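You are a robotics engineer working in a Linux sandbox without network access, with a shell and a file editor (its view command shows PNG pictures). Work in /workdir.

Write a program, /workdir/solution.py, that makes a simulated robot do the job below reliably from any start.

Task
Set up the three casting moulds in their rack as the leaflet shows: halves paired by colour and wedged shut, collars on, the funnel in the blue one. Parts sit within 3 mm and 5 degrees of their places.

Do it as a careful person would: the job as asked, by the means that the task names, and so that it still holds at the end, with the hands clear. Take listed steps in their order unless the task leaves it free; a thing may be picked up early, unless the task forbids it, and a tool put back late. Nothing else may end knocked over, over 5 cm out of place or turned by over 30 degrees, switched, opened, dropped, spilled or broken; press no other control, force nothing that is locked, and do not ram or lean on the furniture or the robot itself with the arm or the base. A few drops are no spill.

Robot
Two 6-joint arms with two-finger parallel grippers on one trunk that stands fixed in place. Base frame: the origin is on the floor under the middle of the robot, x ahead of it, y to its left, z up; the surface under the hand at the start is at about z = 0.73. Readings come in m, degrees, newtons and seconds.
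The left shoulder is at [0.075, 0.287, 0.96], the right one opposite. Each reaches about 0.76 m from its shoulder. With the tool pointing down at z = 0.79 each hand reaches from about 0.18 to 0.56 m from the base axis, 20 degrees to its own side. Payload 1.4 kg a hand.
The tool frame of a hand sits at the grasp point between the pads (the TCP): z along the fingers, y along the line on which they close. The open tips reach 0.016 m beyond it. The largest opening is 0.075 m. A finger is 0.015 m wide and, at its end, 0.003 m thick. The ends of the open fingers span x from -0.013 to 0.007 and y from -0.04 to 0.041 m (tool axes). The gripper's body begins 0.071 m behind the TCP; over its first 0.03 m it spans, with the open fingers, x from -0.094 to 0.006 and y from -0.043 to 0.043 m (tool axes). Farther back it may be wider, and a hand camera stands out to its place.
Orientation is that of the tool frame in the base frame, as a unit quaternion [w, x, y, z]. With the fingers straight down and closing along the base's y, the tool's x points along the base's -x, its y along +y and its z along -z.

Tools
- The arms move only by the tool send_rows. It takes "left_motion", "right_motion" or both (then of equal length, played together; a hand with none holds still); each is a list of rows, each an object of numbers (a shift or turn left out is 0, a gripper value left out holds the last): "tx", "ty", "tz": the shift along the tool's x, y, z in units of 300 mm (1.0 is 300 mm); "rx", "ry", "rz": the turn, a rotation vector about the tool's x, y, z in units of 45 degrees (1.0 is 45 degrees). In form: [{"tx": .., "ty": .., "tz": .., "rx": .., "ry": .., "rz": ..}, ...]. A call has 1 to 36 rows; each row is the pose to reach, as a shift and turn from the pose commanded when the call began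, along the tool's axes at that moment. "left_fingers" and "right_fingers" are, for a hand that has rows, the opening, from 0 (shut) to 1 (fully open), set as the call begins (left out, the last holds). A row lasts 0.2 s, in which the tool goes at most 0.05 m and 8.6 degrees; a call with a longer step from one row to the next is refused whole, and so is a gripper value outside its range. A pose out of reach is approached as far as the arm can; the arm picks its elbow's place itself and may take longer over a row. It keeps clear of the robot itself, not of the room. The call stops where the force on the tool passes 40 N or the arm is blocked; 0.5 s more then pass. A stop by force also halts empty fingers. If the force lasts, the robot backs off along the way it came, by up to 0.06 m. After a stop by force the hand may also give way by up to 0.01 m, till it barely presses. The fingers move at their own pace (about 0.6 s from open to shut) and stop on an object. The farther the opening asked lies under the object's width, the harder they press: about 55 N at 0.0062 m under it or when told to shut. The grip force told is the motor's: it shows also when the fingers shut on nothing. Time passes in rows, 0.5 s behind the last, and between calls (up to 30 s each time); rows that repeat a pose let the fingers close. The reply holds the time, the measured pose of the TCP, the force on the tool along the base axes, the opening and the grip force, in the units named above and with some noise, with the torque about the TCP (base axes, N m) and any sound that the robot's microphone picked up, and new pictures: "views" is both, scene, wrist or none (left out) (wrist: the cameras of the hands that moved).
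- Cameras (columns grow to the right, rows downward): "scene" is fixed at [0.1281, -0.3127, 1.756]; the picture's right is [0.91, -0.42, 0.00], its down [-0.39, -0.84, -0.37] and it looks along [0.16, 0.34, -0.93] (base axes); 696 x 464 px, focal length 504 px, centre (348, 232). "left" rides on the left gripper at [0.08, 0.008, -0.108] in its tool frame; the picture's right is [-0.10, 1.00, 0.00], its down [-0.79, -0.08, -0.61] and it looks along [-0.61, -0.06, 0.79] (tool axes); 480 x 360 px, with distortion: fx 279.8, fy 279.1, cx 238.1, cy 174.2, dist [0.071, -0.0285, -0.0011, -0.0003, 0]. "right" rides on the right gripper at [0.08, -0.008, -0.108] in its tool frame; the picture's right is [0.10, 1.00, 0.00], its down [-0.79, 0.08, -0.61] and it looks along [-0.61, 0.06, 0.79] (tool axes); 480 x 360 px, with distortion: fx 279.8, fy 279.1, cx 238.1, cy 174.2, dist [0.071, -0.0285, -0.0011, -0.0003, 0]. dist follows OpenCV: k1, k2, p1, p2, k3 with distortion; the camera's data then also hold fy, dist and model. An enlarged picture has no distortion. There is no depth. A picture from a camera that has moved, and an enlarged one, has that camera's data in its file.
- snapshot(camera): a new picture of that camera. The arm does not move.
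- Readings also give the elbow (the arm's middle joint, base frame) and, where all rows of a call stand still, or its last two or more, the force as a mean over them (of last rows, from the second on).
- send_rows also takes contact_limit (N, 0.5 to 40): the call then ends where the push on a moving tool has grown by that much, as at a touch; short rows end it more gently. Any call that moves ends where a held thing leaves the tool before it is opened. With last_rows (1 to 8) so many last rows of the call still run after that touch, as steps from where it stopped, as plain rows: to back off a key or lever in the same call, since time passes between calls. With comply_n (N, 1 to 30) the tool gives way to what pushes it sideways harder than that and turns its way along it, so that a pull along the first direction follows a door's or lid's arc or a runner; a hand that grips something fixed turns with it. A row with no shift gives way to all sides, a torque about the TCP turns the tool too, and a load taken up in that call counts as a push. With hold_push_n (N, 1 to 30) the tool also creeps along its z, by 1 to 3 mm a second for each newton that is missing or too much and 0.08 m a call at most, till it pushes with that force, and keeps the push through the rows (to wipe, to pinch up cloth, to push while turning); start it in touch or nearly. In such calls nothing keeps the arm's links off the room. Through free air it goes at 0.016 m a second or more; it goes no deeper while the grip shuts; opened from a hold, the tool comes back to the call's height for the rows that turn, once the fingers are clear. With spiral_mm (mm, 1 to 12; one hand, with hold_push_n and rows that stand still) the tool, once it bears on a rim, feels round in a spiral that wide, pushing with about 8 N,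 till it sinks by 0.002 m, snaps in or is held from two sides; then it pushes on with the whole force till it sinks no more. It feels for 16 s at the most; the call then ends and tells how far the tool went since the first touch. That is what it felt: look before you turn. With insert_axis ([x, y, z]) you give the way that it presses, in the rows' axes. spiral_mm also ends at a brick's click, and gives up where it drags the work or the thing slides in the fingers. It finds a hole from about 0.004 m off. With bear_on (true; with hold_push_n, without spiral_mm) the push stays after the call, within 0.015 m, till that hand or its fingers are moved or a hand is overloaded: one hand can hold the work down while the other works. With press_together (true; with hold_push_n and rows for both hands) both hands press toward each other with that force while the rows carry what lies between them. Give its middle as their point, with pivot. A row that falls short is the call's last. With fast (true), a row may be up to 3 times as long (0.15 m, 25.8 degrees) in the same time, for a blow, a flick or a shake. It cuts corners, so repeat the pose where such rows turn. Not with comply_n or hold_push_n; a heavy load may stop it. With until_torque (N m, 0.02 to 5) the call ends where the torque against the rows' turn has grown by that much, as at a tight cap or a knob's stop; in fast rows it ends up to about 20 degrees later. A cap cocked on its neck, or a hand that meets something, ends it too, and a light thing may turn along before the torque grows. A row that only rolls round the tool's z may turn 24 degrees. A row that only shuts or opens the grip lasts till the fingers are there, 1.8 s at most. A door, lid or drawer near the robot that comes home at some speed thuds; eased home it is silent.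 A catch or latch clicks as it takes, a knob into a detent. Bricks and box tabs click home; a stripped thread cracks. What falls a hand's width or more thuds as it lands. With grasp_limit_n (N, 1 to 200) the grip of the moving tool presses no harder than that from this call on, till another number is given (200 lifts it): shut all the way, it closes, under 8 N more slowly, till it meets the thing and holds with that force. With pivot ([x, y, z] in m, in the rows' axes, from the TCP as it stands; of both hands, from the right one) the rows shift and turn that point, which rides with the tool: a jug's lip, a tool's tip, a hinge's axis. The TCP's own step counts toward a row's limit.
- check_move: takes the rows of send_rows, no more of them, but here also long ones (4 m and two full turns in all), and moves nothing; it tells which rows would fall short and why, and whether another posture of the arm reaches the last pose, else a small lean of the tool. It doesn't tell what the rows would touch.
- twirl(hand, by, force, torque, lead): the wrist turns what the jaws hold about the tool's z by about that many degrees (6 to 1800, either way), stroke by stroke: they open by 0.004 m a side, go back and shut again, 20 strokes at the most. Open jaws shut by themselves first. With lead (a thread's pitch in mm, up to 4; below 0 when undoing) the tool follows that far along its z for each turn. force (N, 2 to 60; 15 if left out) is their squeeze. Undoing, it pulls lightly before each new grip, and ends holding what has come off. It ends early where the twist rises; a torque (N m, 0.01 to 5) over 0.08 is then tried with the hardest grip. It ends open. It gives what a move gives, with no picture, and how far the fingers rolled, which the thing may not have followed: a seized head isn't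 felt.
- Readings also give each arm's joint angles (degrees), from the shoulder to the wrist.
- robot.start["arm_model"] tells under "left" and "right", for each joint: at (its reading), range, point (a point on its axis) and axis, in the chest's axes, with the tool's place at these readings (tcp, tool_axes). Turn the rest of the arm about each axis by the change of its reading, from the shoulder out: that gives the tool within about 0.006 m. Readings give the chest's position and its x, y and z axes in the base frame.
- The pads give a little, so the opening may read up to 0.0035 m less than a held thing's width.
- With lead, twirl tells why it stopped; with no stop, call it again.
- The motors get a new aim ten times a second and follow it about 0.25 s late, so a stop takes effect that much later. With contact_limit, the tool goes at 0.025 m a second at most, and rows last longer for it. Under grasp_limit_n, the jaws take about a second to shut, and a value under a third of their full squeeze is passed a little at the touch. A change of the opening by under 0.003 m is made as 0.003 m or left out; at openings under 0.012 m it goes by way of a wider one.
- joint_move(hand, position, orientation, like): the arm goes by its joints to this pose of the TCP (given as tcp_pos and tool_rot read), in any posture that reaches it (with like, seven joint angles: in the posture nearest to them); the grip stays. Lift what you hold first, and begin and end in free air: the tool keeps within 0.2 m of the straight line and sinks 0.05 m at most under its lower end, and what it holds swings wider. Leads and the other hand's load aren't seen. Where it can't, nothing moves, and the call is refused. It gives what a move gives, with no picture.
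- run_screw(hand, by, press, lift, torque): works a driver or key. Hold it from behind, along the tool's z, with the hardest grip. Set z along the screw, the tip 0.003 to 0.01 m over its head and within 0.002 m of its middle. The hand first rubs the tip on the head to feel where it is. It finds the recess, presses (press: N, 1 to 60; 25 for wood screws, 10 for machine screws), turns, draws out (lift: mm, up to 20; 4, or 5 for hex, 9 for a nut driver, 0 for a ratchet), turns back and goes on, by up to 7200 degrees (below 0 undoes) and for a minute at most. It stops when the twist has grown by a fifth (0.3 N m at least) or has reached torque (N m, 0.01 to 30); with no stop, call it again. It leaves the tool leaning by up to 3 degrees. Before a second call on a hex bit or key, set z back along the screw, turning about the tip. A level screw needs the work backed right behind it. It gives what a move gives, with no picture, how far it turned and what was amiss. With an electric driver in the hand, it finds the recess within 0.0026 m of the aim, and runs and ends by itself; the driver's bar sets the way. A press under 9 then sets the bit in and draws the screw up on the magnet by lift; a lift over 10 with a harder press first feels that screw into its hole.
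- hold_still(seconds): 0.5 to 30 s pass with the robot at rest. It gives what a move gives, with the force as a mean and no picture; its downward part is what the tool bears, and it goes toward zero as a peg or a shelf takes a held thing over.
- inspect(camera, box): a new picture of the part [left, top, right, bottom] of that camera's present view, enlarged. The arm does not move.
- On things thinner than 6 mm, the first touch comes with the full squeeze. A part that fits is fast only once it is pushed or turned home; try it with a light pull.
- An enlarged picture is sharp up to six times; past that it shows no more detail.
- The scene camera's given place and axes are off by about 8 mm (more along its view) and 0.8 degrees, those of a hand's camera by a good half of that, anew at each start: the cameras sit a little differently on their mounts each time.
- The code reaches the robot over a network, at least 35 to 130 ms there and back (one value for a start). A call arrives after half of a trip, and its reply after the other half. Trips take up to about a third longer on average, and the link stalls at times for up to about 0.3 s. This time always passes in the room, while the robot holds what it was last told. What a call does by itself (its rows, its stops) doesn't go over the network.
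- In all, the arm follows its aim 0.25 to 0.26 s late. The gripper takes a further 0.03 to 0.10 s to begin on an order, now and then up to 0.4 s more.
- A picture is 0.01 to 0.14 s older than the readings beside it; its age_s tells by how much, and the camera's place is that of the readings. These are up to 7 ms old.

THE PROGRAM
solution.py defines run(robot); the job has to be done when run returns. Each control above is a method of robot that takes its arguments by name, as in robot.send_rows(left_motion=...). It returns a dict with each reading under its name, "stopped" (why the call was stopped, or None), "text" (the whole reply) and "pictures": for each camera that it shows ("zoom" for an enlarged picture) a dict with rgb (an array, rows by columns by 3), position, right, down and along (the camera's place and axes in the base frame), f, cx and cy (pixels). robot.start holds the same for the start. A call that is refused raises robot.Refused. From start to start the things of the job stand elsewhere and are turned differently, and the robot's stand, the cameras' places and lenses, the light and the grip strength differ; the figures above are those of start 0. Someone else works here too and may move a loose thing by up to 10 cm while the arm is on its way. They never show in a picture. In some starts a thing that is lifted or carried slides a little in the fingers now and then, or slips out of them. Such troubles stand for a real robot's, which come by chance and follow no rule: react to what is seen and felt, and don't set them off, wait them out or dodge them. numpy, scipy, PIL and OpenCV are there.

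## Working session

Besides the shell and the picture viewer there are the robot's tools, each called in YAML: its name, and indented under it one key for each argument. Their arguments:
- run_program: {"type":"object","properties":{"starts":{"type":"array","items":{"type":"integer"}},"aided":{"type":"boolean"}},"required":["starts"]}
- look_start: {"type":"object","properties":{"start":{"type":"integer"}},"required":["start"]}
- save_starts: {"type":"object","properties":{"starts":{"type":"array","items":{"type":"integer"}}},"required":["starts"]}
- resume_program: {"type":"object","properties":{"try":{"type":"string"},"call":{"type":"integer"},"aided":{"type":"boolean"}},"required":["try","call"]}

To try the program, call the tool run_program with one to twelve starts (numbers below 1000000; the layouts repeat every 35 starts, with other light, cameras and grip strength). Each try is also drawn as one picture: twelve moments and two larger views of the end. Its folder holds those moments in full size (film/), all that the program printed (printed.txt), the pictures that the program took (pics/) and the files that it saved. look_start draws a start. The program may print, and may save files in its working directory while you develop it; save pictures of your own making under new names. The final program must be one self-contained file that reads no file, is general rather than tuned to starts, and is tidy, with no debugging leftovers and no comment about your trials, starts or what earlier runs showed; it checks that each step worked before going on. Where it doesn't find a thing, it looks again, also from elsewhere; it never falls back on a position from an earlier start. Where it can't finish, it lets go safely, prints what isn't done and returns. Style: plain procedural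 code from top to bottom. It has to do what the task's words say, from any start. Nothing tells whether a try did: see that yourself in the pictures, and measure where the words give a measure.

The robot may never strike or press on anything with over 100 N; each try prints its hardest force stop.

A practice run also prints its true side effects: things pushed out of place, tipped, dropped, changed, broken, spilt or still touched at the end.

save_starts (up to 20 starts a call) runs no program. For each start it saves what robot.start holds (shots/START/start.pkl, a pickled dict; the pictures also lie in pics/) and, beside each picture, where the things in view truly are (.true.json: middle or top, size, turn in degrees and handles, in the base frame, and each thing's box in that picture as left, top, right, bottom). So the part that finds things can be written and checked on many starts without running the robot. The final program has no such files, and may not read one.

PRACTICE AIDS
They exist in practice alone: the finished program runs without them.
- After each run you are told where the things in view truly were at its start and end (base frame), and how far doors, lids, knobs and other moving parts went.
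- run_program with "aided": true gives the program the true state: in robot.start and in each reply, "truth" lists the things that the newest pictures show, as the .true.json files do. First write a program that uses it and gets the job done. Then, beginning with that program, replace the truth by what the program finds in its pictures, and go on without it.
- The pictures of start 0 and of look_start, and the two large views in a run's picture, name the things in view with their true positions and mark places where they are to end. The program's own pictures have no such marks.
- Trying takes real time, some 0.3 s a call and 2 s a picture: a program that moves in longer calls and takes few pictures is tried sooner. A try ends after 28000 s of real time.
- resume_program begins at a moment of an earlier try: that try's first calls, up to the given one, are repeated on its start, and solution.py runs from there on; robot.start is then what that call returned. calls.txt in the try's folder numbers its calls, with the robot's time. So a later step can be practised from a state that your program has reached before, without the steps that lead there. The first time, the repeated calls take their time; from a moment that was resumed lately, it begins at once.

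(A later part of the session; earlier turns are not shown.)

View /workdir/tmp/scenes0.png

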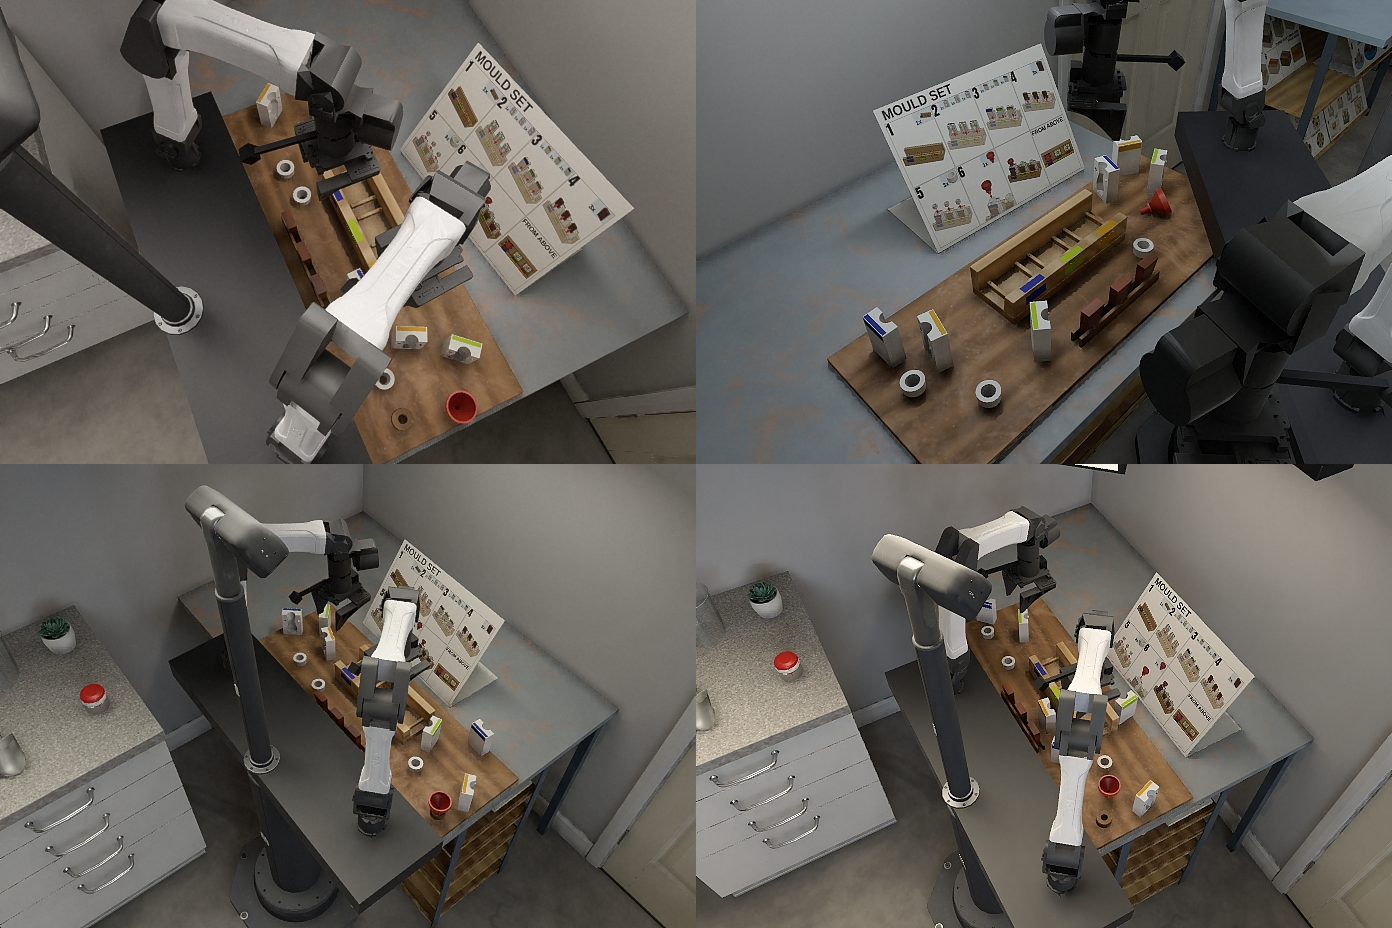

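View /workdir/tmp/scenes1.png

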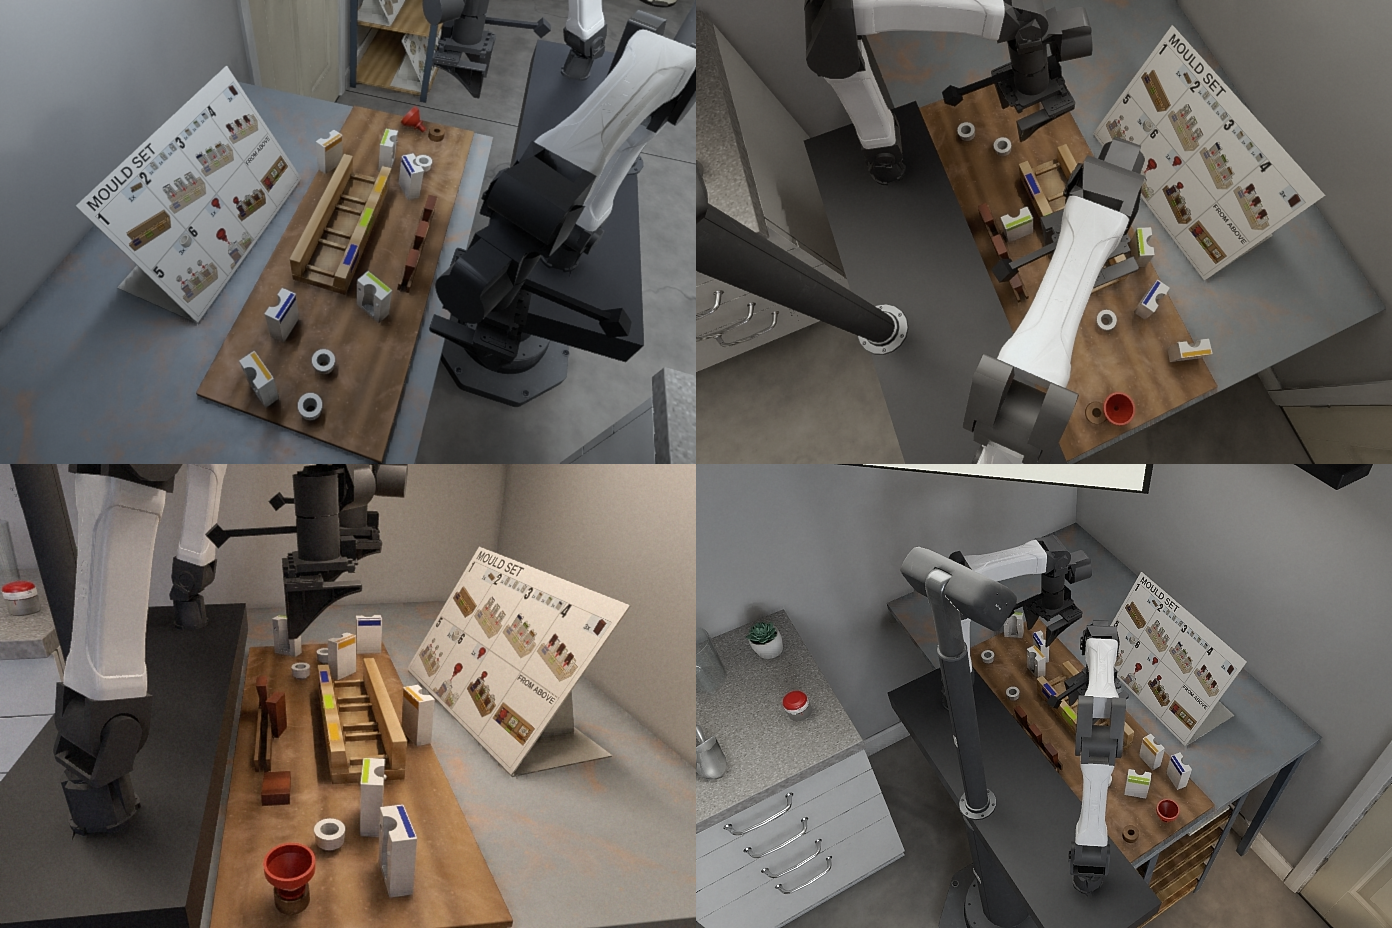

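View /workdir/tmp/scenes2.png

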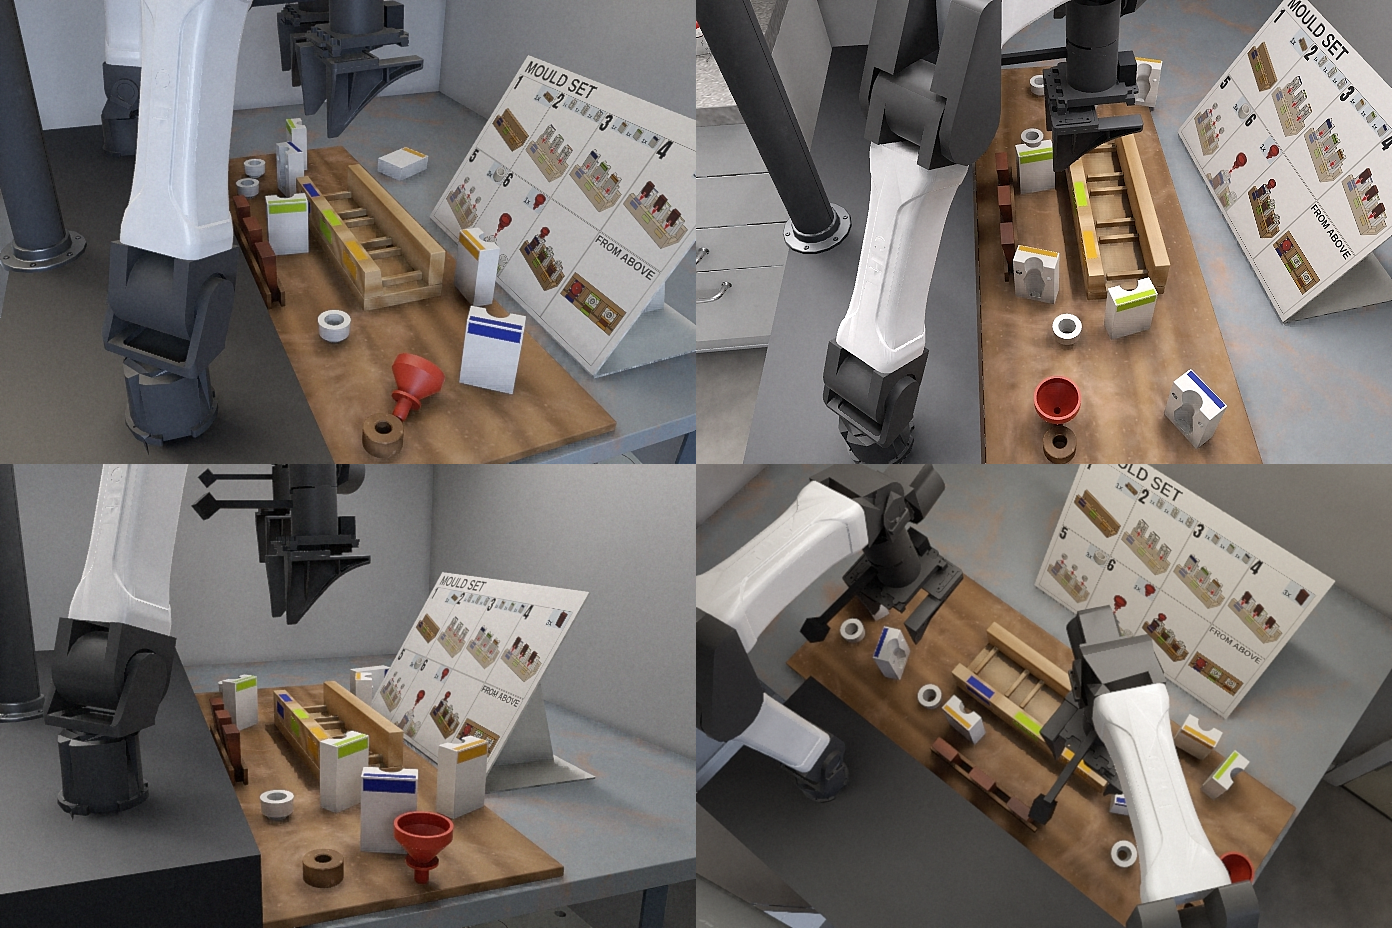

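```bash
cd /workdir; cat > tmp/tab.py <<'E'
import pickle,json,numpy as np
for s in range(35):
    d=pickle.load(open(f'shots/{s}/start.pkl','rb'))
    t={}
    for c in ('scene','left','right'):
        for x in json.load(open(f'shots/{s}/pics/000_{c}.true.json'))['things']:
            t[(x['name'],tuple(x['centre']))]=x
    t=list(t.values())
    r=[x for x in t if x['name']=='casting rack'][0]
    lf=[x for x in t if 'leaflet' in x['name']]
    print(s,'rack',r['centre'][:2],r['yaw'],'leaf',[(l['centre'][:2],l['yaw']) for l in lf],'n',len(t), 'cam',np.round(d['pictures']['scene']['position'],2))
    o=''
    for x in sorted(t,key=lambda x:x['name']):
        if x['name'].startswith('casting'): continue
        n=x['name'][0].upper() if 'half' in x['name'] else x['name'].split()[1][0]
        o+=' %s(%.0f,%.0f,%.0f%s)'%(n,x['centre'][0]*1000,x['centre'][1]*1000,x['yaw'],(' T%d z%.0f'%(x['tilt'],x['foot_top_z'][0]*1000) if x['tilt'] or abs(x['foot_top_z'][0]-.742)>.0005 else ''))
    print('   ',o)
E
python3 tmp/tab.py
```

```text
0 rack [0.369, 0.03] -90.0 leaf [([0.643, 0.004], -81.0)] n 16 cam [ 0.13 -0.31  1.76]
     B(438,233,79) B(276,-83,-89) G(392,352,-159) G(403,-271,-42) c(250,244,-77) c(258,167,140) c(250,-256,-115) f(352,-360,59) w(206,105,-90) w(206,30,-90) w(206,-45,-90) Y(277,398,41) Y(324,-210,-27)
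1 rack [0.459, -0.063] -135.0 leaf [([0.595, -0.319], -138.0)] n 16 cam [0.49 0.72 1.54]
     B(736,140,-45) B(339,-277,115) G(482,133,-85) G(223,-299,-107) c(684,211,154) c(564,232,-64) c(281,-88,-115) f(242,-215,115 T65 z712) w(397,105,-135) w(344,52,-135) w(291,-1,-135) Y(655,150,120) Y(284,-365,17)
2 rack [0.369, 0.03] -90.0 leaf [([0.612, 0.105], -92.0)] n 16 cam [-0.4  -0.82  2.18]
     B(320,414,-42) B(475,-252,85) G(402,358,-133) G(376,-163,-158) c(262,291,-111) c(246,174,162) c(292,-200,124) f(250,-335,-90 T0 z743) w(206,105,-90) w(206,30,-90) w(206,-45,-90) Y(353,273,-111) Y(327,-353,38)
3 rack [0.369, 0.18] -90.0 leaf [([0.642, 0.082], -90.0)] n 16 cam [-0.22 -0.73  2.22]
     B(293,582,133) B(249,20,135) G(364,464,65) G(468,62,-171) c(265,514,170) c(266,376,75) c(334,-52,-131) f(296,-130,87) w(206,255,-90) w(206,180,-90) w(206,105,-90) Y(267,139,83) Y(360,-201,18)
4 rack [0.469, 0.28] -90.0 leaf [] n 15 cam [0.25 0.91 1.57]
     B(498,536,83) B(367,120,-53) G(355,448,154) G(438,56,-87) c(394,662,-92) c(401,583,-167) c(355,40,-90) f(408,-101,-127 T65 z712) w(306,355,-90) w(306,280,-90) w(306,205,-90) Y(484,658,147) Y(570,102,65)
5 rack [0.369, 0.08] -90.0 leaf [([0.642, 0.078], -82.0)] n 16 cam [ 0.15 -0.23  1.73]
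     B(451,359,20) B(439,-141,30) G(258,115,180) G(473,-36,68) c(243,381,140) c(304,311,-124) c(344,-137,-84) f(287,-293,169) w(206,155,-90) w(206,80,-90) w(206,5,-90) Y(468,114,-69) Y(458,-254,163)
6 rack [0.369, 0.03] -90.0 leaf [([0.651, 0.101], -79.0)] n 16 cam [ 0.26 -0.77  1.23]
     B(444,388,177) B(371,-314,-87) G(253,398,-33) G(362,-214,78) c(338,335,-19) c(280,259,-62) c(300,-250,-79) f(250,-335,-90 T0 z743) w(206,105,-90) w(232,39,-113) w(231,-127,-1 T81 z732) Y(368,266,-139) Y(471,-5,105)
7 rack [0.369, 0.13] -90.0 leaf [([0.647, 0.106], -90.0)] n 16 cam [-0.33 -0.71  2.23]
     B(402,392,81) B(457,-176,80) G(382,520,-41) G(342,-144,135) c(257,471,84) c(243,306,-142) c(288,-76,-179) f(351,-250,-158) w(206,205,-90) w(206,130,-90) w(206,55,-90) Y(353,350,-90) Y(437,-90,90)
8 rack [0.369, 0.08] -90.0 leaf [([0.617, -0.057], -90.0)] n 16 cam [ 0.05 -0.71  1.23]
     B(321,305,-84) B(396,-239,142) G(370,425,85) G(264,113,171) c(280,399,-37) c(248,314,-136) c(260,-111,-150) f(296,-247,-49 T65 z722) w(206,155,-90) w(206,80,-90) w(206,5,-90) Y(566,359,117 T90 z727) Y(469,-83,87)
9 rack [0.369, 0.08] -90.0 leaf [([0.652, 0.087], -83.0)] n 16 cam [ 0.21 -0.59  1.5 ]
     B(380,368,-116) B(411,-272,-59) G(260,165,-173) G(362,-121,-168) c(290,415,-17) c(262,260,-78) c(277,-130,163) f(251,-247,-126) w(206,155,-90) w(206,80,-90) w(206,5,-90) Y(477,367,-19) Y(243,-55,-20)
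10 rack [0.369, 0.08] -90.0 leaf [([0.604, 0.081], -90.0)] n 16 cam [ 0.1  -0.83  1.07]
     B(562,422,-73 T90 z730) B(335,-245,155) G(255,238,-139) G(324,-123,-151) c(267,466,118) c(255,300,-90) c(237,-137,167) f(339,-320,77) w(206,155,-90) w(206,80,-90) w(206,5,-90) Y(465,191,70) Y(454,-182,-158)
11 rack [0.369, 0.13] -90.0 leaf [([0.648, 0.091], -90.0)] n 16 cam [ 0.09 -0.09  1.78]
     B(281,390,24) B(325,-72,118) G(341,501,71) G(447,-166,-4) c(275,488,92) c(266,299,-64) c(255,-110,-90) f(330,-253,-85) w(206,205,-90) w(206,130,-90) w(206,55,-90) Y(267,219,87) Y(474,-95,96)
12 rack [0.369, 0.13] -90.0 leaf [([0.64, 0.179], -100.0)] n 16 cam [0.01 0.02 1.47]
     B(266,199,-13) B(449,-203,-62) G(324,538,-78) G(342,-191,-180) c(293,442,98) c(263,269,3) c(299,-82,142) f(268,-182,174) w(206,205,-90) w(206,130,-90) w(206,55,-90) Y(368,388,58) Y(373,-115,-161)
13 rack [0.369, 0.13] -90.0 leaf [([0.654, 0.107], -92.0)] n 16 cam [-0.38 -1.17  1.71]
     B(272,259,117) B(344,-134,121) G(407,523,157) G(482,68,-89) c(302,499,-113) c(271,353,83) c(350,-66,-1) f(329,-249,24) w(206,205,-90) w(206,130,-90) w(206,55,-90) Y(357,372,178) Y(413,-236,73)
14 rack [0.369, 0.08] -90.0 leaf [([0.636, 0.111], -93.0)] n 16 cam [-0.55 -1.58  1.93]
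     B(436,358,5) B(331,-177,-159) G(470,125,4) G(266,79,127) c(282,364,5) c(259,190,-144) c(304,-113,162) f(251,-232,7) w(206,155,-90) w(206,80,-90) w(224,-77,46 T81 z732) Y(311,278,1) Y(426,-198,-170)
15 rack [0.369, 0.03] -90.0 leaf [([0.629, -0.035], -88.0)] n 16 cam [ 0.12 -0.3   1.77]
     B(304,439,-82) B(243,-204,-150) G(255,153,96) G(425,-298,59) c(345,338,-176) c(275,259,-118) c(239,-289,-37) f(300,-372,151) w(206,105,-90) w(206,30,-90) w(206,-45,-90) Y(466,55,-97) Y(373,-221,-84)
16 rack [0.369, 0.18] -90.0 leaf [([0.632, 0.27], -89.0)] n 16 cam [-0.09 -0.44  1.92]
     B(356,574,-94) B(355,-176,-14) G(266,582,-89) G(247,-109,113) c(297,511,105) c(298,402,86) c(267,38,114) f(250,-185,-90 T0 z743) w(225,326,98 T81 z732) w(206,180,-90) w(206,105,-90) Y(410,449,112) Y(472,224,-63)
17 rack [0.369, 0.18] -90.0 leaf [([0.643, 0.088], -90.0)] n 16 cam [ 0.09 -0.66  1.17]
     B(471,275,126) B(339,-96,0) G(427,453,-100) G(467,91,-73) c(353,567,-148) c(276,431,-42) c(341,-19,11) f(290,-208,174) w(206,255,-90) w(248,236,-1 T81 z732) w(206,105,-90) Y(258,303,-174) Y(388,-164,-164)
18 rack [0.53, -0.063] -135.0 leaf [] n 15 cam [0.12 0.1  1.83]
     B(463,34,33) B(275,-342,60) G(798,174,-74) G(421,-427,-150 T90 z730) c(751,274,-32) c(634,157,-21) c(327,-120,-116) f(245,-262,159) w(522,80,35 T81 z732) w(414,52,-135) w(361,-1,-135) Y(712,70,86) Y(546,-180,43)
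19 rack [0.469, 0.28] -90.0 leaf [] n 15 cam [-0.06  0.88  1.4 ]
     B(567,489,-159) B(506,-32,82) G(459,510,24) G(367,285,87) c(373,608,-169) c(373,420,100) c(398,80,-102) f(419,-105,-149) w(306,355,-90) w(306,280,-90) w(306,205,-90) Y(347,486,30) Y(367,173,41)
20 rack [0.369, 0.18] -90.0 leaf [([0.638, 0.261], -92.0)] n 16 cam [-0.07  0.81  1.49]
     B(472,165,-63) B(242,10,167) G(261,266,140) G(369,-25,162) c(295,519,-162) c(262,422,-10) c(232,-119,87) f(347,-208,63) w(206,255,-90) w(206,180,-90) w(206,105,-90) Y(362,566,-99) Y(491,-103,41)
21 rack [0.369, 0.08] -90.0 leaf [([0.628, 0.016], -88.0)] n 16 cam [ 0.12 -0.24  1.76]
     B(461,396,-95) B(276,-210,160) G(385,479,-68) G(463,-216,-48) c(283,449,132) c(335,344,87) c(254,-129,-148) f(309,-300,-149) w(206,155,-90) w(206,80,-90) w(206,5,-90) Y(454,288,161) Y(367,-143,-100)
22 rack [0.369, 0.08] -90.0 leaf [([0.616, 0.084], -87.0)] n 15 cam [-0.83 -2.21  2.04]
     B(259,147,-80) B(383,-296,-63) G(422,360,-78) G(341,-211,82) c(346,410,-30) c(258,389,60) c(251,-126,95) f(300,-311,-62) k(380,-240,-90 T0 z577) k(380,-300,-90 T0 z577) Y(436,294,1) Y(442,-223,176)
23 rack [0.369, 0.08] -90.0 leaf [([0.636, 0.084], -89.0)] n 16 cam [-0.27 -0.72  2.26]
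     B(410,458,-27) B(372,-144,-179) G(382,364,59) G(441,-204,27) c(284,419,57) c(255,300,-90) c(255,-160,-90) f(285,-299,-156) w(206,155,-90) w(206,80,-90) w(240,-64,-59 T81 z732) Y(257,195,-79) Y(473,-120,123)Traceback (most recent call last):
  File "/workdir/tmp/tab.py", line 9, in <module>
    r=[x for x in t if x['name']=='casting rack'][0]
      ~~~~~~~~~~~~~~~~~~~~~~~~~~~~~~~~~~~~~~~~~~~^^^
IndexError: list index out of range
```

```bash
cd /workdir; sed -i "s/for s in range(35)/for s in range(24,35)/; s/=='casting rack'\]\[0\]/=='casting rack'];r=r[0] if r else {'centre':[0,0],'yaw':0}/" tmp/tab.py; python3 tmp/tab.py; python3 -c "
import pickle,json,numpy as np
from PIL import Image
for g,ss in enumerate([(14,16,18,22),(24,25,26,27),(28,29,30,31),(32,33,34,19)]):
    im=Image.new('RGB',(696*2,464*2))
    for i in range(4):
        d=pickle.load(open(f'shots/{ss[i]}/start.pkl','rb'))
        im.paste(Image.fromarray(d['pictures']['scene']['rgb']),(696*(i%2),464*(i//2)))
    im.save(f'tmp/scenesb{g}.png')
"
```

```text
24 rack [0, 0] 0 leaf [] n 13 cam [0.04 0.18 1.87]
     B(491,679,-14) B(590,-16,134) G(578,565,-103) G(479,-22,-156) c(387,613,-143) c(393,519,35) c(375,78,-173) f(392,-38,-88 T65 z715) w(306,355,-90) w(306,280,-90) w(359,167,-30 T81 z732) Y(369,439,-45) Y(451,-129,2)
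25 rack [0.369, 0.08] -90.0 leaf [([0.641, 0.157], -82.0)] n 16 cam [ 0.21 -0.66  1.42]
     B(435,402,11) B(387,-217,-164) G(477,226,91) G(332,-146,48) c(251,437,15) c(255,300,-90) c(264,-222,87) f(350,-299,-89) w(267,208,99 T81 z732) w(206,80,-90) w(242,16,0 T81 z732) Y(404,293,-177) Y(446,-143,-19)
26 rack [0.53, 0.008] -135.0 leaf [] n 15 cam [-0.97  0.09  1.86]
     B(678,34,-132) B(319,-292,-36) G(810,167,145) G(365,-139,45) c(709,302,95) c(571,196,-106) c(230,-144,-80) f(229,-245,131) w(467,176,-135) w(438,97,-135 T55 z733) w(361,70,-135) Y(784,289,-149) Y(387,-208,-99)
27 rack [0.369, 0.13] -90.0 leaf [([0.657, 0.112], -90.0)] n 16 cam [0.02 0.01 1.48]
     B(426,492,-9) B(488,-149,-178) G(249,261,-19) G(445,-211,-105) c(265,430,-90) c(256,321,179) c(301,-131,132) f(293,-228,-34) w(206,205,-90) w(206,130,-90) w(206,55,-90) Y(454,331,-36) Y(378,-270,43)
28 rack [0.369, 0.08] -90.0 leaf [([0.641, 0.089], -88.0)] n 16 cam [ 0.12 -0.28  1.79]
     B(331,371,131) B(437,-207,-141) G(560,374,149 T90 z730) G(364,-314,57) c(236,396,0) c(238,221,-87) c(244,-98,46) f(287,-305,-78) w(206,155,-90) w(206,80,-90) w(206,5,-90) Y(473,70,117) Y(426,-126,-35)
29 rack [0.469, 0.28] -90.0 leaf [] n 15 cam [-0.01  0.15  1.88]
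     B(545,596,156) B(475,73,-110) G(561,399,-102) G(546,-57,-156) c(401,666,-133) c(380,523,-99) c(338,109,-114) f(361,-44,-134) w(306,355,-90) w(306,280,-90) w(306,205,-90) Y(517,529,-177) Y(461,-111,-78)
30 rack [0.369, 0.03] -90.0 leaf [([0.659, 0.025], -80.0)] n 16 cam [ 0.2  -0.99  1.51]
     B(492,303,114) B(240,-143,57) G(348,432,119) G(462,-110,-97) c(332,336,104) c(237,229,151) c(255,-210,-90) f(275,-287,-132) w(206,105,-90) w(206,30,-90) w(206,-45,-90) Y(343,229,9) Y(379,-202,-160)
31 rack [0.369, 0.03] -90.0 leaf [([0.651, 0.077], -97.0)] n 16 cam [-0.02 -0.76  1.22]
     B(490,290,98) B(487,-248,43) G(413,348,-98) G(238,-111,-85) c(309,344,-34) c(242,182,64) c(281,-250,125) f(284,-359,109) w(206,105,-90) w(206,30,-90) w(206,-45,-90) Y(358,432,144) Y(385,-350,26)
32 rack [0.369, 0.18] -90.0 leaf [([0.642, 0.226], -84.0)] n 16 cam [ 0.09 -0.09  1.78]
     B(254,492,-126) B(391,-190,47) G(259,198,-13) G(270,283,120) c(290,584,-48) c(260,423,-92) c(336,-50,-5) f(311,-127,73) w(206,255,-90) w(206,180,-90) w(206,105,-90) Y(328,449,-46) Y(261,7,57)
33 rack [0.369, 0.13] -90.0 leaf [([0.622, 0.16], -89.0)] n 16 cam [-0.21 -0.78  2.23]
     B(473,421,-149) B(346,-139,-67) G(330,475,-63) G(423,-233,170) c(243,512,-147) c(280,371,-146) c(240,-58,-74) f(298,-183,131 T68 z718) w(206,205,-90) w(206,130,-90) w(206,55,-90) Y(368,387,35) Y(405,-66,-14)
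34 rack [0, 0] 0 leaf [] n 13 cam [-0.04 -0.29  1.72]
     B(546,573,71) B(506,34,140) G(460,655,96) G(444,-103,-79) c(389,667,101) c(355,500,-90) c(353,66,81) f(352,-37,-116) w(340,423,-91 T81 z732) w(306,280,-90) w(306,205,-90) Y(441,554,157) Y(431,82,-4)
```

View /workdir/tmp/scenesb0.png

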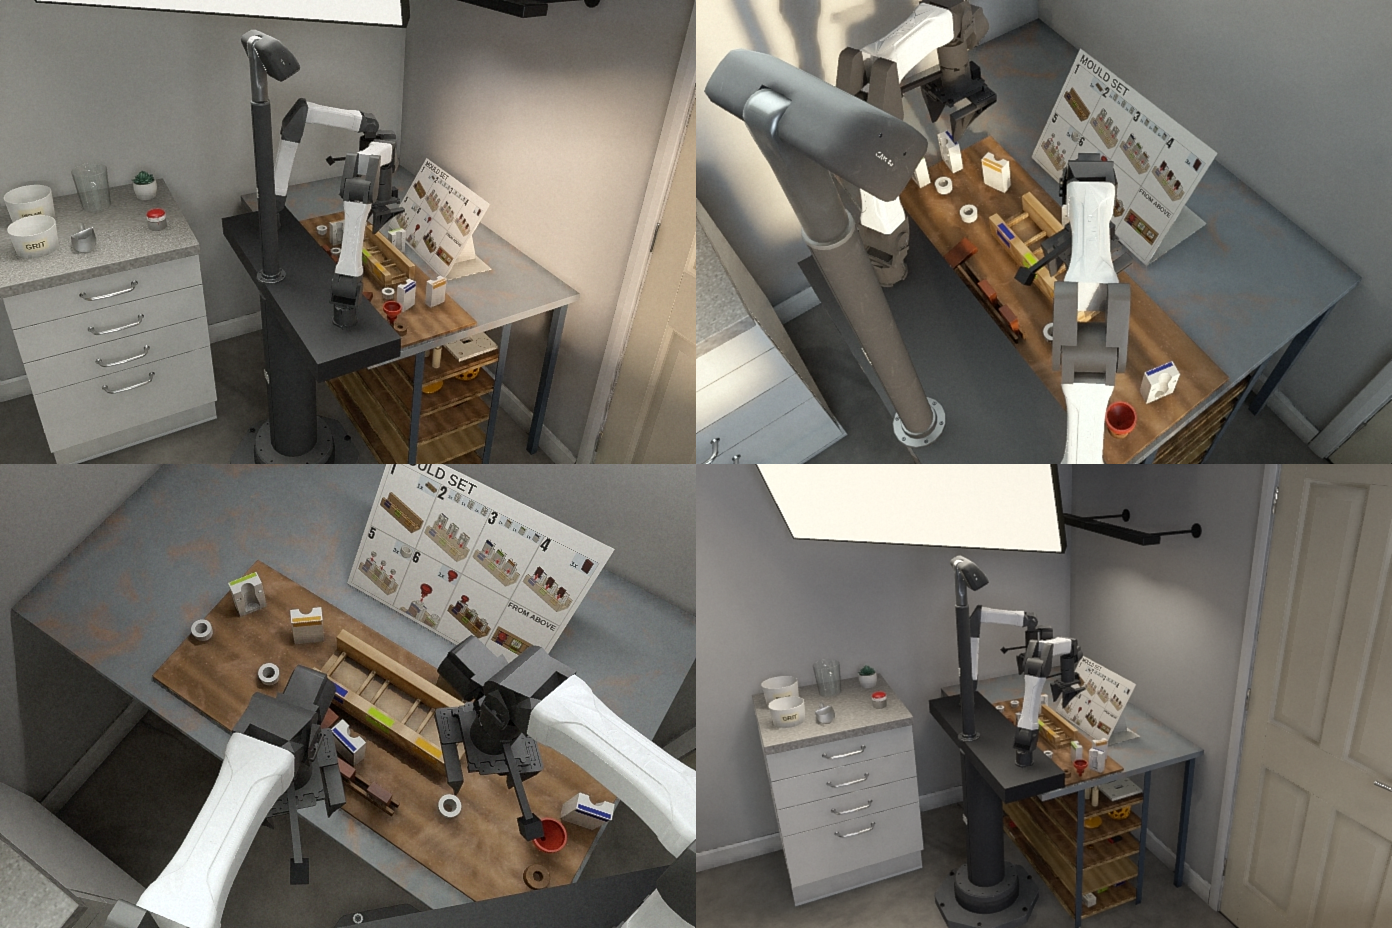

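```bash
cd /workdir; cat > solution.py <<'E'
import numpy as np, pickle
from PIL import Image
def run(robot):
    boxes={'leaf':[425,45,700,380],'l1':[470,55,600,180],'l2':[560,90,696,230],'l3':[430,150,560,290],'l4':[510,200,660,360],'rack':[290,150,460,320],'half':[440,290,560,400],'fun':[350,340,470,460],'wedge':[210,160,350,320]}
    for n,b in boxes.items():
        b[2]=min(b[2],696)
        r=robot.inspect(camera='scene',box=b)
        p=r['pictures']['zoom']
        print(n,{k:(v if k!='rgb' else v.shape) for k,v in p.items()})
        Image.fromarray(p['rgb']).save(n+'.png')
    print(r)
    print([m for m in dir(robot) if not m.startswith('_')])
E
```

```text
(no output)
```

run_program:
  starts: [8]
  aided: true

```text
start 8: the program ran to its end; ended at 2 s after 9 calls; force stops 0; side effects: none; picture: runs/004_start8/film.png
truly, at the start (base frame, m): blue-striped mould half middle [0.321, 0.305, 0.784], turned -84.0 degrees; blue-striped mould half middle [0.396, -0.239, 0.784], turned 142.0 degrees; wooden wedge middle [0.206, 0.155, 0.777], turned -90.0 degrees; pouring collar middle [0.28, 0.399, 0.755], turned -37.0 degrees; green-striped mould half middle [0.37, 0.425, 0.784], turned 85.0 degrees; green-striped mould half middle [0.264, 0.113, 0.784], turned 171.0 degrees; wooden wedge middle [0.206, 0.08, 0.777], turned -90.0 degrees; pouring collar middle [0.248, 0.314, 0.755], turned -136.0 degrees; yellow-striped mould half middle [0.566, 0.359, 0.744], turned 117.0 degrees; yellow-striped mould half middle [0.469, -0.083, 0.784], turned 87.0 degrees; wooden wedge middle [0.206, 0.005, 0.777], turned -90.0 degrees; pouring collar middle [0.26, -0.111, 0.755], turned -150.0 degrees; slip funnel middle [0.296,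 -0.247, 0.76], turned -49.0 degrees; casting rack middle [0.369, 0.08, 0.777], turned -90.0 degrees; casting mould board middle [0.325, 0.08, 0.748], turned -90.0 degrees; casting mould leaflet middle [0.617, -0.057, 0.863], turned -90.0 degrees
truly, at the end (base frame, m): blue-striped mould half middle [0.321, 0.305, 0.784], turned -84.0 degrees; blue-striped mould half middle [0.396, -0.239, 0.784], turned 142.0 degrees; wooden wedge middle [0.206, 0.155, 0.777], turned -90.0 degrees; pouring collar middle [0.28, 0.399, 0.755], turned -37.0 degrees; green-striped mould half middle [0.37, 0.425, 0.784], turned 85.0 degrees; green-striped mould half middle [0.264, 0.113, 0.784], turned 171.0 degrees; wooden wedge middle [0.206, 0.08, 0.777], turned -90.0 degrees; pouring collar middle [0.248, 0.314, 0.755], turned -136.0 degrees; yellow-striped mould half middle [0.566, 0.359, 0.744], turned 117.0 degrees; yellow-striped mould half middle [0.469, -0.083, 0.784], turned 87.0 degrees; wooden wedge middle [0.206, 0.005, 0.777], turned -90.0 degrees; pouring collar middle [0.26, -0.111, 0.755], turned -150.0 degrees; slip funnel middle [0.296, -0.247, 0.76], turned -49.0 degrees; casting rack middle [0.369, 0.08, 0.777], turned -90.0 degrees; casting mould board middle [0.325, 0.08, 0.748], turned -90.0 degrees; casting mould leaflet middle [0.617, -0.057, 0.863], turned -90.0 degrees
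d mould half', 'centre': [0.566, 0.359, 0.744], 'size': [0.058, 0.031, 0.085], 'yaw': 117.0, 'tilt': 90, 'foot_top_z': [0.727, 0.762]}, {'name': 'yellow-striped mould half', 'centre': [0.469, -0.083, 0.784], 'size': [0.058, 0.031, 0.085], 'yaw': 87.0, 'tilt': 0, 'foot_top_z': [0.742, 0.827]}, {'name': 'wooden wedge', 'centre': [0.206, 0.005, 0.777], 'size': [0.04, 0.018, 0.07], 'yaw': -90.0, 'tilt': 0, 'foot_top_z': [0.742, 0.812]}, {'name': 'pouring collar', 'centre': [0.26, -0.111, 0.755], 'size': [0.039, 0.039, 0.026], 'yaw': -150.0, 'tilt': 0, 'foot_top_z': [0.742, 0.768]}, {'name': 'slip funnel', 'centre': [0.296, -0.247, 0.76], 'size': [0.056, 0.056, 0.06], 'yaw': -49.0, 'tilt': 65, 'foot_top_z': [0.722, 0.798]}, {'name': 'casting rack', 'centre': [0.369, 0.08, 0.777], 'size': [0.31, 0.112, 0.07], 'yaw': -90.0, 'tilt': 0, 'foot_top_z': [0.742, 0.812]}, {'name': 'casting mould board', 'centre': [0.325, 0.08, 0.748], 'size': [0.84, 0.33, 0.036], 'yaw': -90.0, 'tilt': 0, 'foot_top_z': [0.73, 0.766]}, {'name': 'casting mould leaflet', 'centre': [0.617, -0.057, 0.863], 'size': [0.42, 0.193, 0.265], 'yaw': -90.0, 'tilt': 0, 'foot_top_z': [0.73, 0.995]}], 'pictures': {'zoom': {'position': array([ 0.0478, -0.7075,  1.2324]), 'right': array([ 0.9392, -0.3433,  0.    ]), 'down': array([-0.1619, -0.4431, -0.8817]), 'along': array([ 0.3027,  0.8281, -0.4718]), 'f': 1848.5, 'cx': 545.2, 'cy': 208.8, 'age_s': 0.122, 'rgb': array([[[208, 212, 224],
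        [198, 202, 217],
        [201, 205, 219],
        ...,
        [183, 182, 177],
        [186, 183, 180],
        [190, 185, 184]],

       [[202, 205, 219],
        [201, 205, 220],
        [203, 208, 224],
        ...,
        [183, 179, 180],
        [182, 178, 179],
        [184, 180, 180]],

       [[204, 211, 225],
        [202, 206, 221],
        [202, 206, 222],
        ...,
        [184, 180, 179],
        [182, 180, 179],
        [182, 181, 181]],

       ...,

       [[ 55,  59,  71],
        [ 52,  58,  70],
        [ 55,  61,  71],
        ...,
        [126,  96,  69],
        [129,  97,  70],
        [128,  95,  69]],

       [[ 54,  58,  70],
        [ 49,  56,  67],
        [ 54,  58,  69],
        ...,
        [126,  94,  67],
        [129,  98,  71],
        [128,  95,  71]],

       [[ 52,  54,  61],
        [ 51,  55,  65],
        [ 52,  56,  67],
        ...,
        [132,  96,  71],
        [131, 100,  69],
        [123,  95,  66]]], shape=(464, 696, 3), dtype=uint8)}}}
['Refused', 'start']
```

```bash
cd /workdir/runs/004_start8; ls -R . | head -50; head -c 2500 printed.txt; cat calls.txt; python3 -c "
from PIL import Image
im=Image.new('RGB',(1392,928))
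for i,n in enumerate(['l1','l2','l3','l4']): im.paste(Image.open(n+'.png'),(696*(i%2),464*(i//2)))
im.save('/workdir/tmp/a.png')
im=Image.new('RGB',(1392,928))
for i,n in enumerate(['rack','half','fun','wedge']): im.paste(Image.open(n+'.png'),(696*(i%2),464*(i//2)))
im.save('/workdir/tmp/b.png')
"
```

```text
.:
calls.txt
film
film.png
fun.png
half.png
l1.png
l2.png
l3.png
l4.png
leaf.png
pics
printed.txt
rack.png
solution.py
wedge.png

./film:
00_0s.png
01_0s.png
02_0s.png
03_0s.png
04_0s.png
05_0s.png
06_2s.png
07_2s.png
08_2s.png
09_2s.png
10_2s.png
11_2s.png

./pics:
000_left.json
000_left.png
000_right.json
000_right.png
000_scene.json
000_scene.png
001_zoom.json
001_zoom.png
002_zoom.json
002_zoom.png
003_zoom.json
003_zoom.png
004_zoom.json
004_zoom.png
005_zoom.json
005_zoom.png
006_zoom.json
006_zoom.png
leaf {'position': array([ 0.0478, -0.7075,  1.2324]), 'right': array([ 0.9392, -0.3433,  0.    ]), 'down': array([-0.1619, -0.4431, -0.8817]), 'along': array([ 0.3027,  0.8281, -0.4718]), 'f': 882.9, 'cx': 214.0, 'cy': 259.0, 'age_s': 0.096, 'rgb': (464, 696, 3)}
l1 {'position': array([ 0.0478, -0.7075,  1.2324]), 'right': array([ 0.9392, -0.3433,  0.    ]), 'down': array([-0.1619, -0.4431, -0.8817]), 'along': array([ 0.3027,  0.8281, -0.4718]), 'f': 2366.1, 'cx': -346.1, 'cy': 657.0, 'age_s': 0.122, 'rgb': (464, 696, 3)}
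l2 {'position': array([ 0.0478, -0.7075,  1.2324]), 'right': array([ 0.9392, -0.3433,  0.    ]), 'down': array([-0.1619, -0.4431, -0.8817]), 'along': array([ 0.3027,  0.8281, -0.4718]), 'f': 2112.6, 'cx': -457.4, 'cy': 470.6, 'age_s': 0.101, 'rgb': (464, 696, 3)}
l3 {'position': array([ 0.0478, -0.7075,  1.2324]), 'right': array([ 0.9392, -0.3433,  0.    ]), 'down': array([-0.1619, -0.4431, -0.8817]), 'along': array([ 0.3027,  0.8281, -0.4718]), 'f': 2112.6, 'cx': -139.2, 'cy': 271.8, 'age_s': 0.117, 'rgb': (464, 696, 3)}
l4 {'position': array([ 0.0478, -0.7075,  1.2324]), 'right': array([ 0.9392, -0.3433,  0.    ]), 'down': array([-0.1619, -0.4431, -0.8817]), 'along': array([ 0.3027,  0.8281, -0.4718]), 'f': 1848.5, 'cx': -313.2, 'cy': 92.8, 'age_s': 0.109, 'rgb': (464, 696, 3)}
rack {'position': array([ 0.0478, -0.7075,  1.2324]), 'right': array([ 0.9392, -0.3433,  0.    ]), 'down': array([-0.1619, -0.4431, -0.8817]), 'along': array([ 0.3027,  0.8281, -0.4718]), 'f': 1739.8, 'cx': 274.3, 'cy': 223.8, 'age_s': 0.102, 'rgb': (464, 696, 3)}
half {'position': array([ 0.0478, -0.7075,  1.2324]), 'right': array([ 0.9392, -0.3433,  0.    ]), 'down': array([-0.1619, -0.4431, -0.8817]), 'along': array([ 0.3027,  0.8281, -0.4718]), 'f': 2688.7, 'cx': -293.2, 'cy': -244.7, 'age_s': 0.114, 'rgb': (464, 696, 3)}
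fun {'position': array([ 0.0478, -0.7075,  1.2324]), 'right': array([ 0.9392, -0.3433,  0.    ]), 'down': array([-0.1619, -0.4431, -0.8817]), 'along': array([ 0.3027,  0.8281, -0.4718]), 'f': 2464.7, 'cx': 108.3, 'cy': -417.6, 'age_s': 0.123, 'rgb': (464, 696, 3)}
wedge {'position': array([ 0.0478, -0.7075,  1.2324]), 'right': array([ 0.9392, -0.3433,  0.    ]), 'down': array([-0.1619, -0.4431, -0.8817]), 'along': array([ 0.3027,  0.8281, -0.4718]), 'f': 1848.5, 'cx': 545.2, 'cy': 208.8, 'age_s': 0.122, 'rgb': (464, 696, 3)}
{'stopped': None, 'text': '2.90 times; it has an f, cx and cy of its own', '2.90 times; it has an f, cx and cy of its 1 0.1 s inspect
2 0.3 s inspect
3 0.6 s inspect
4 0.8 s inspect
5 1.1 s inspect
6 1.4 s inspect
7 1.6 s inspect
8 2.0 s inspect
9 2.3 s inspect
```

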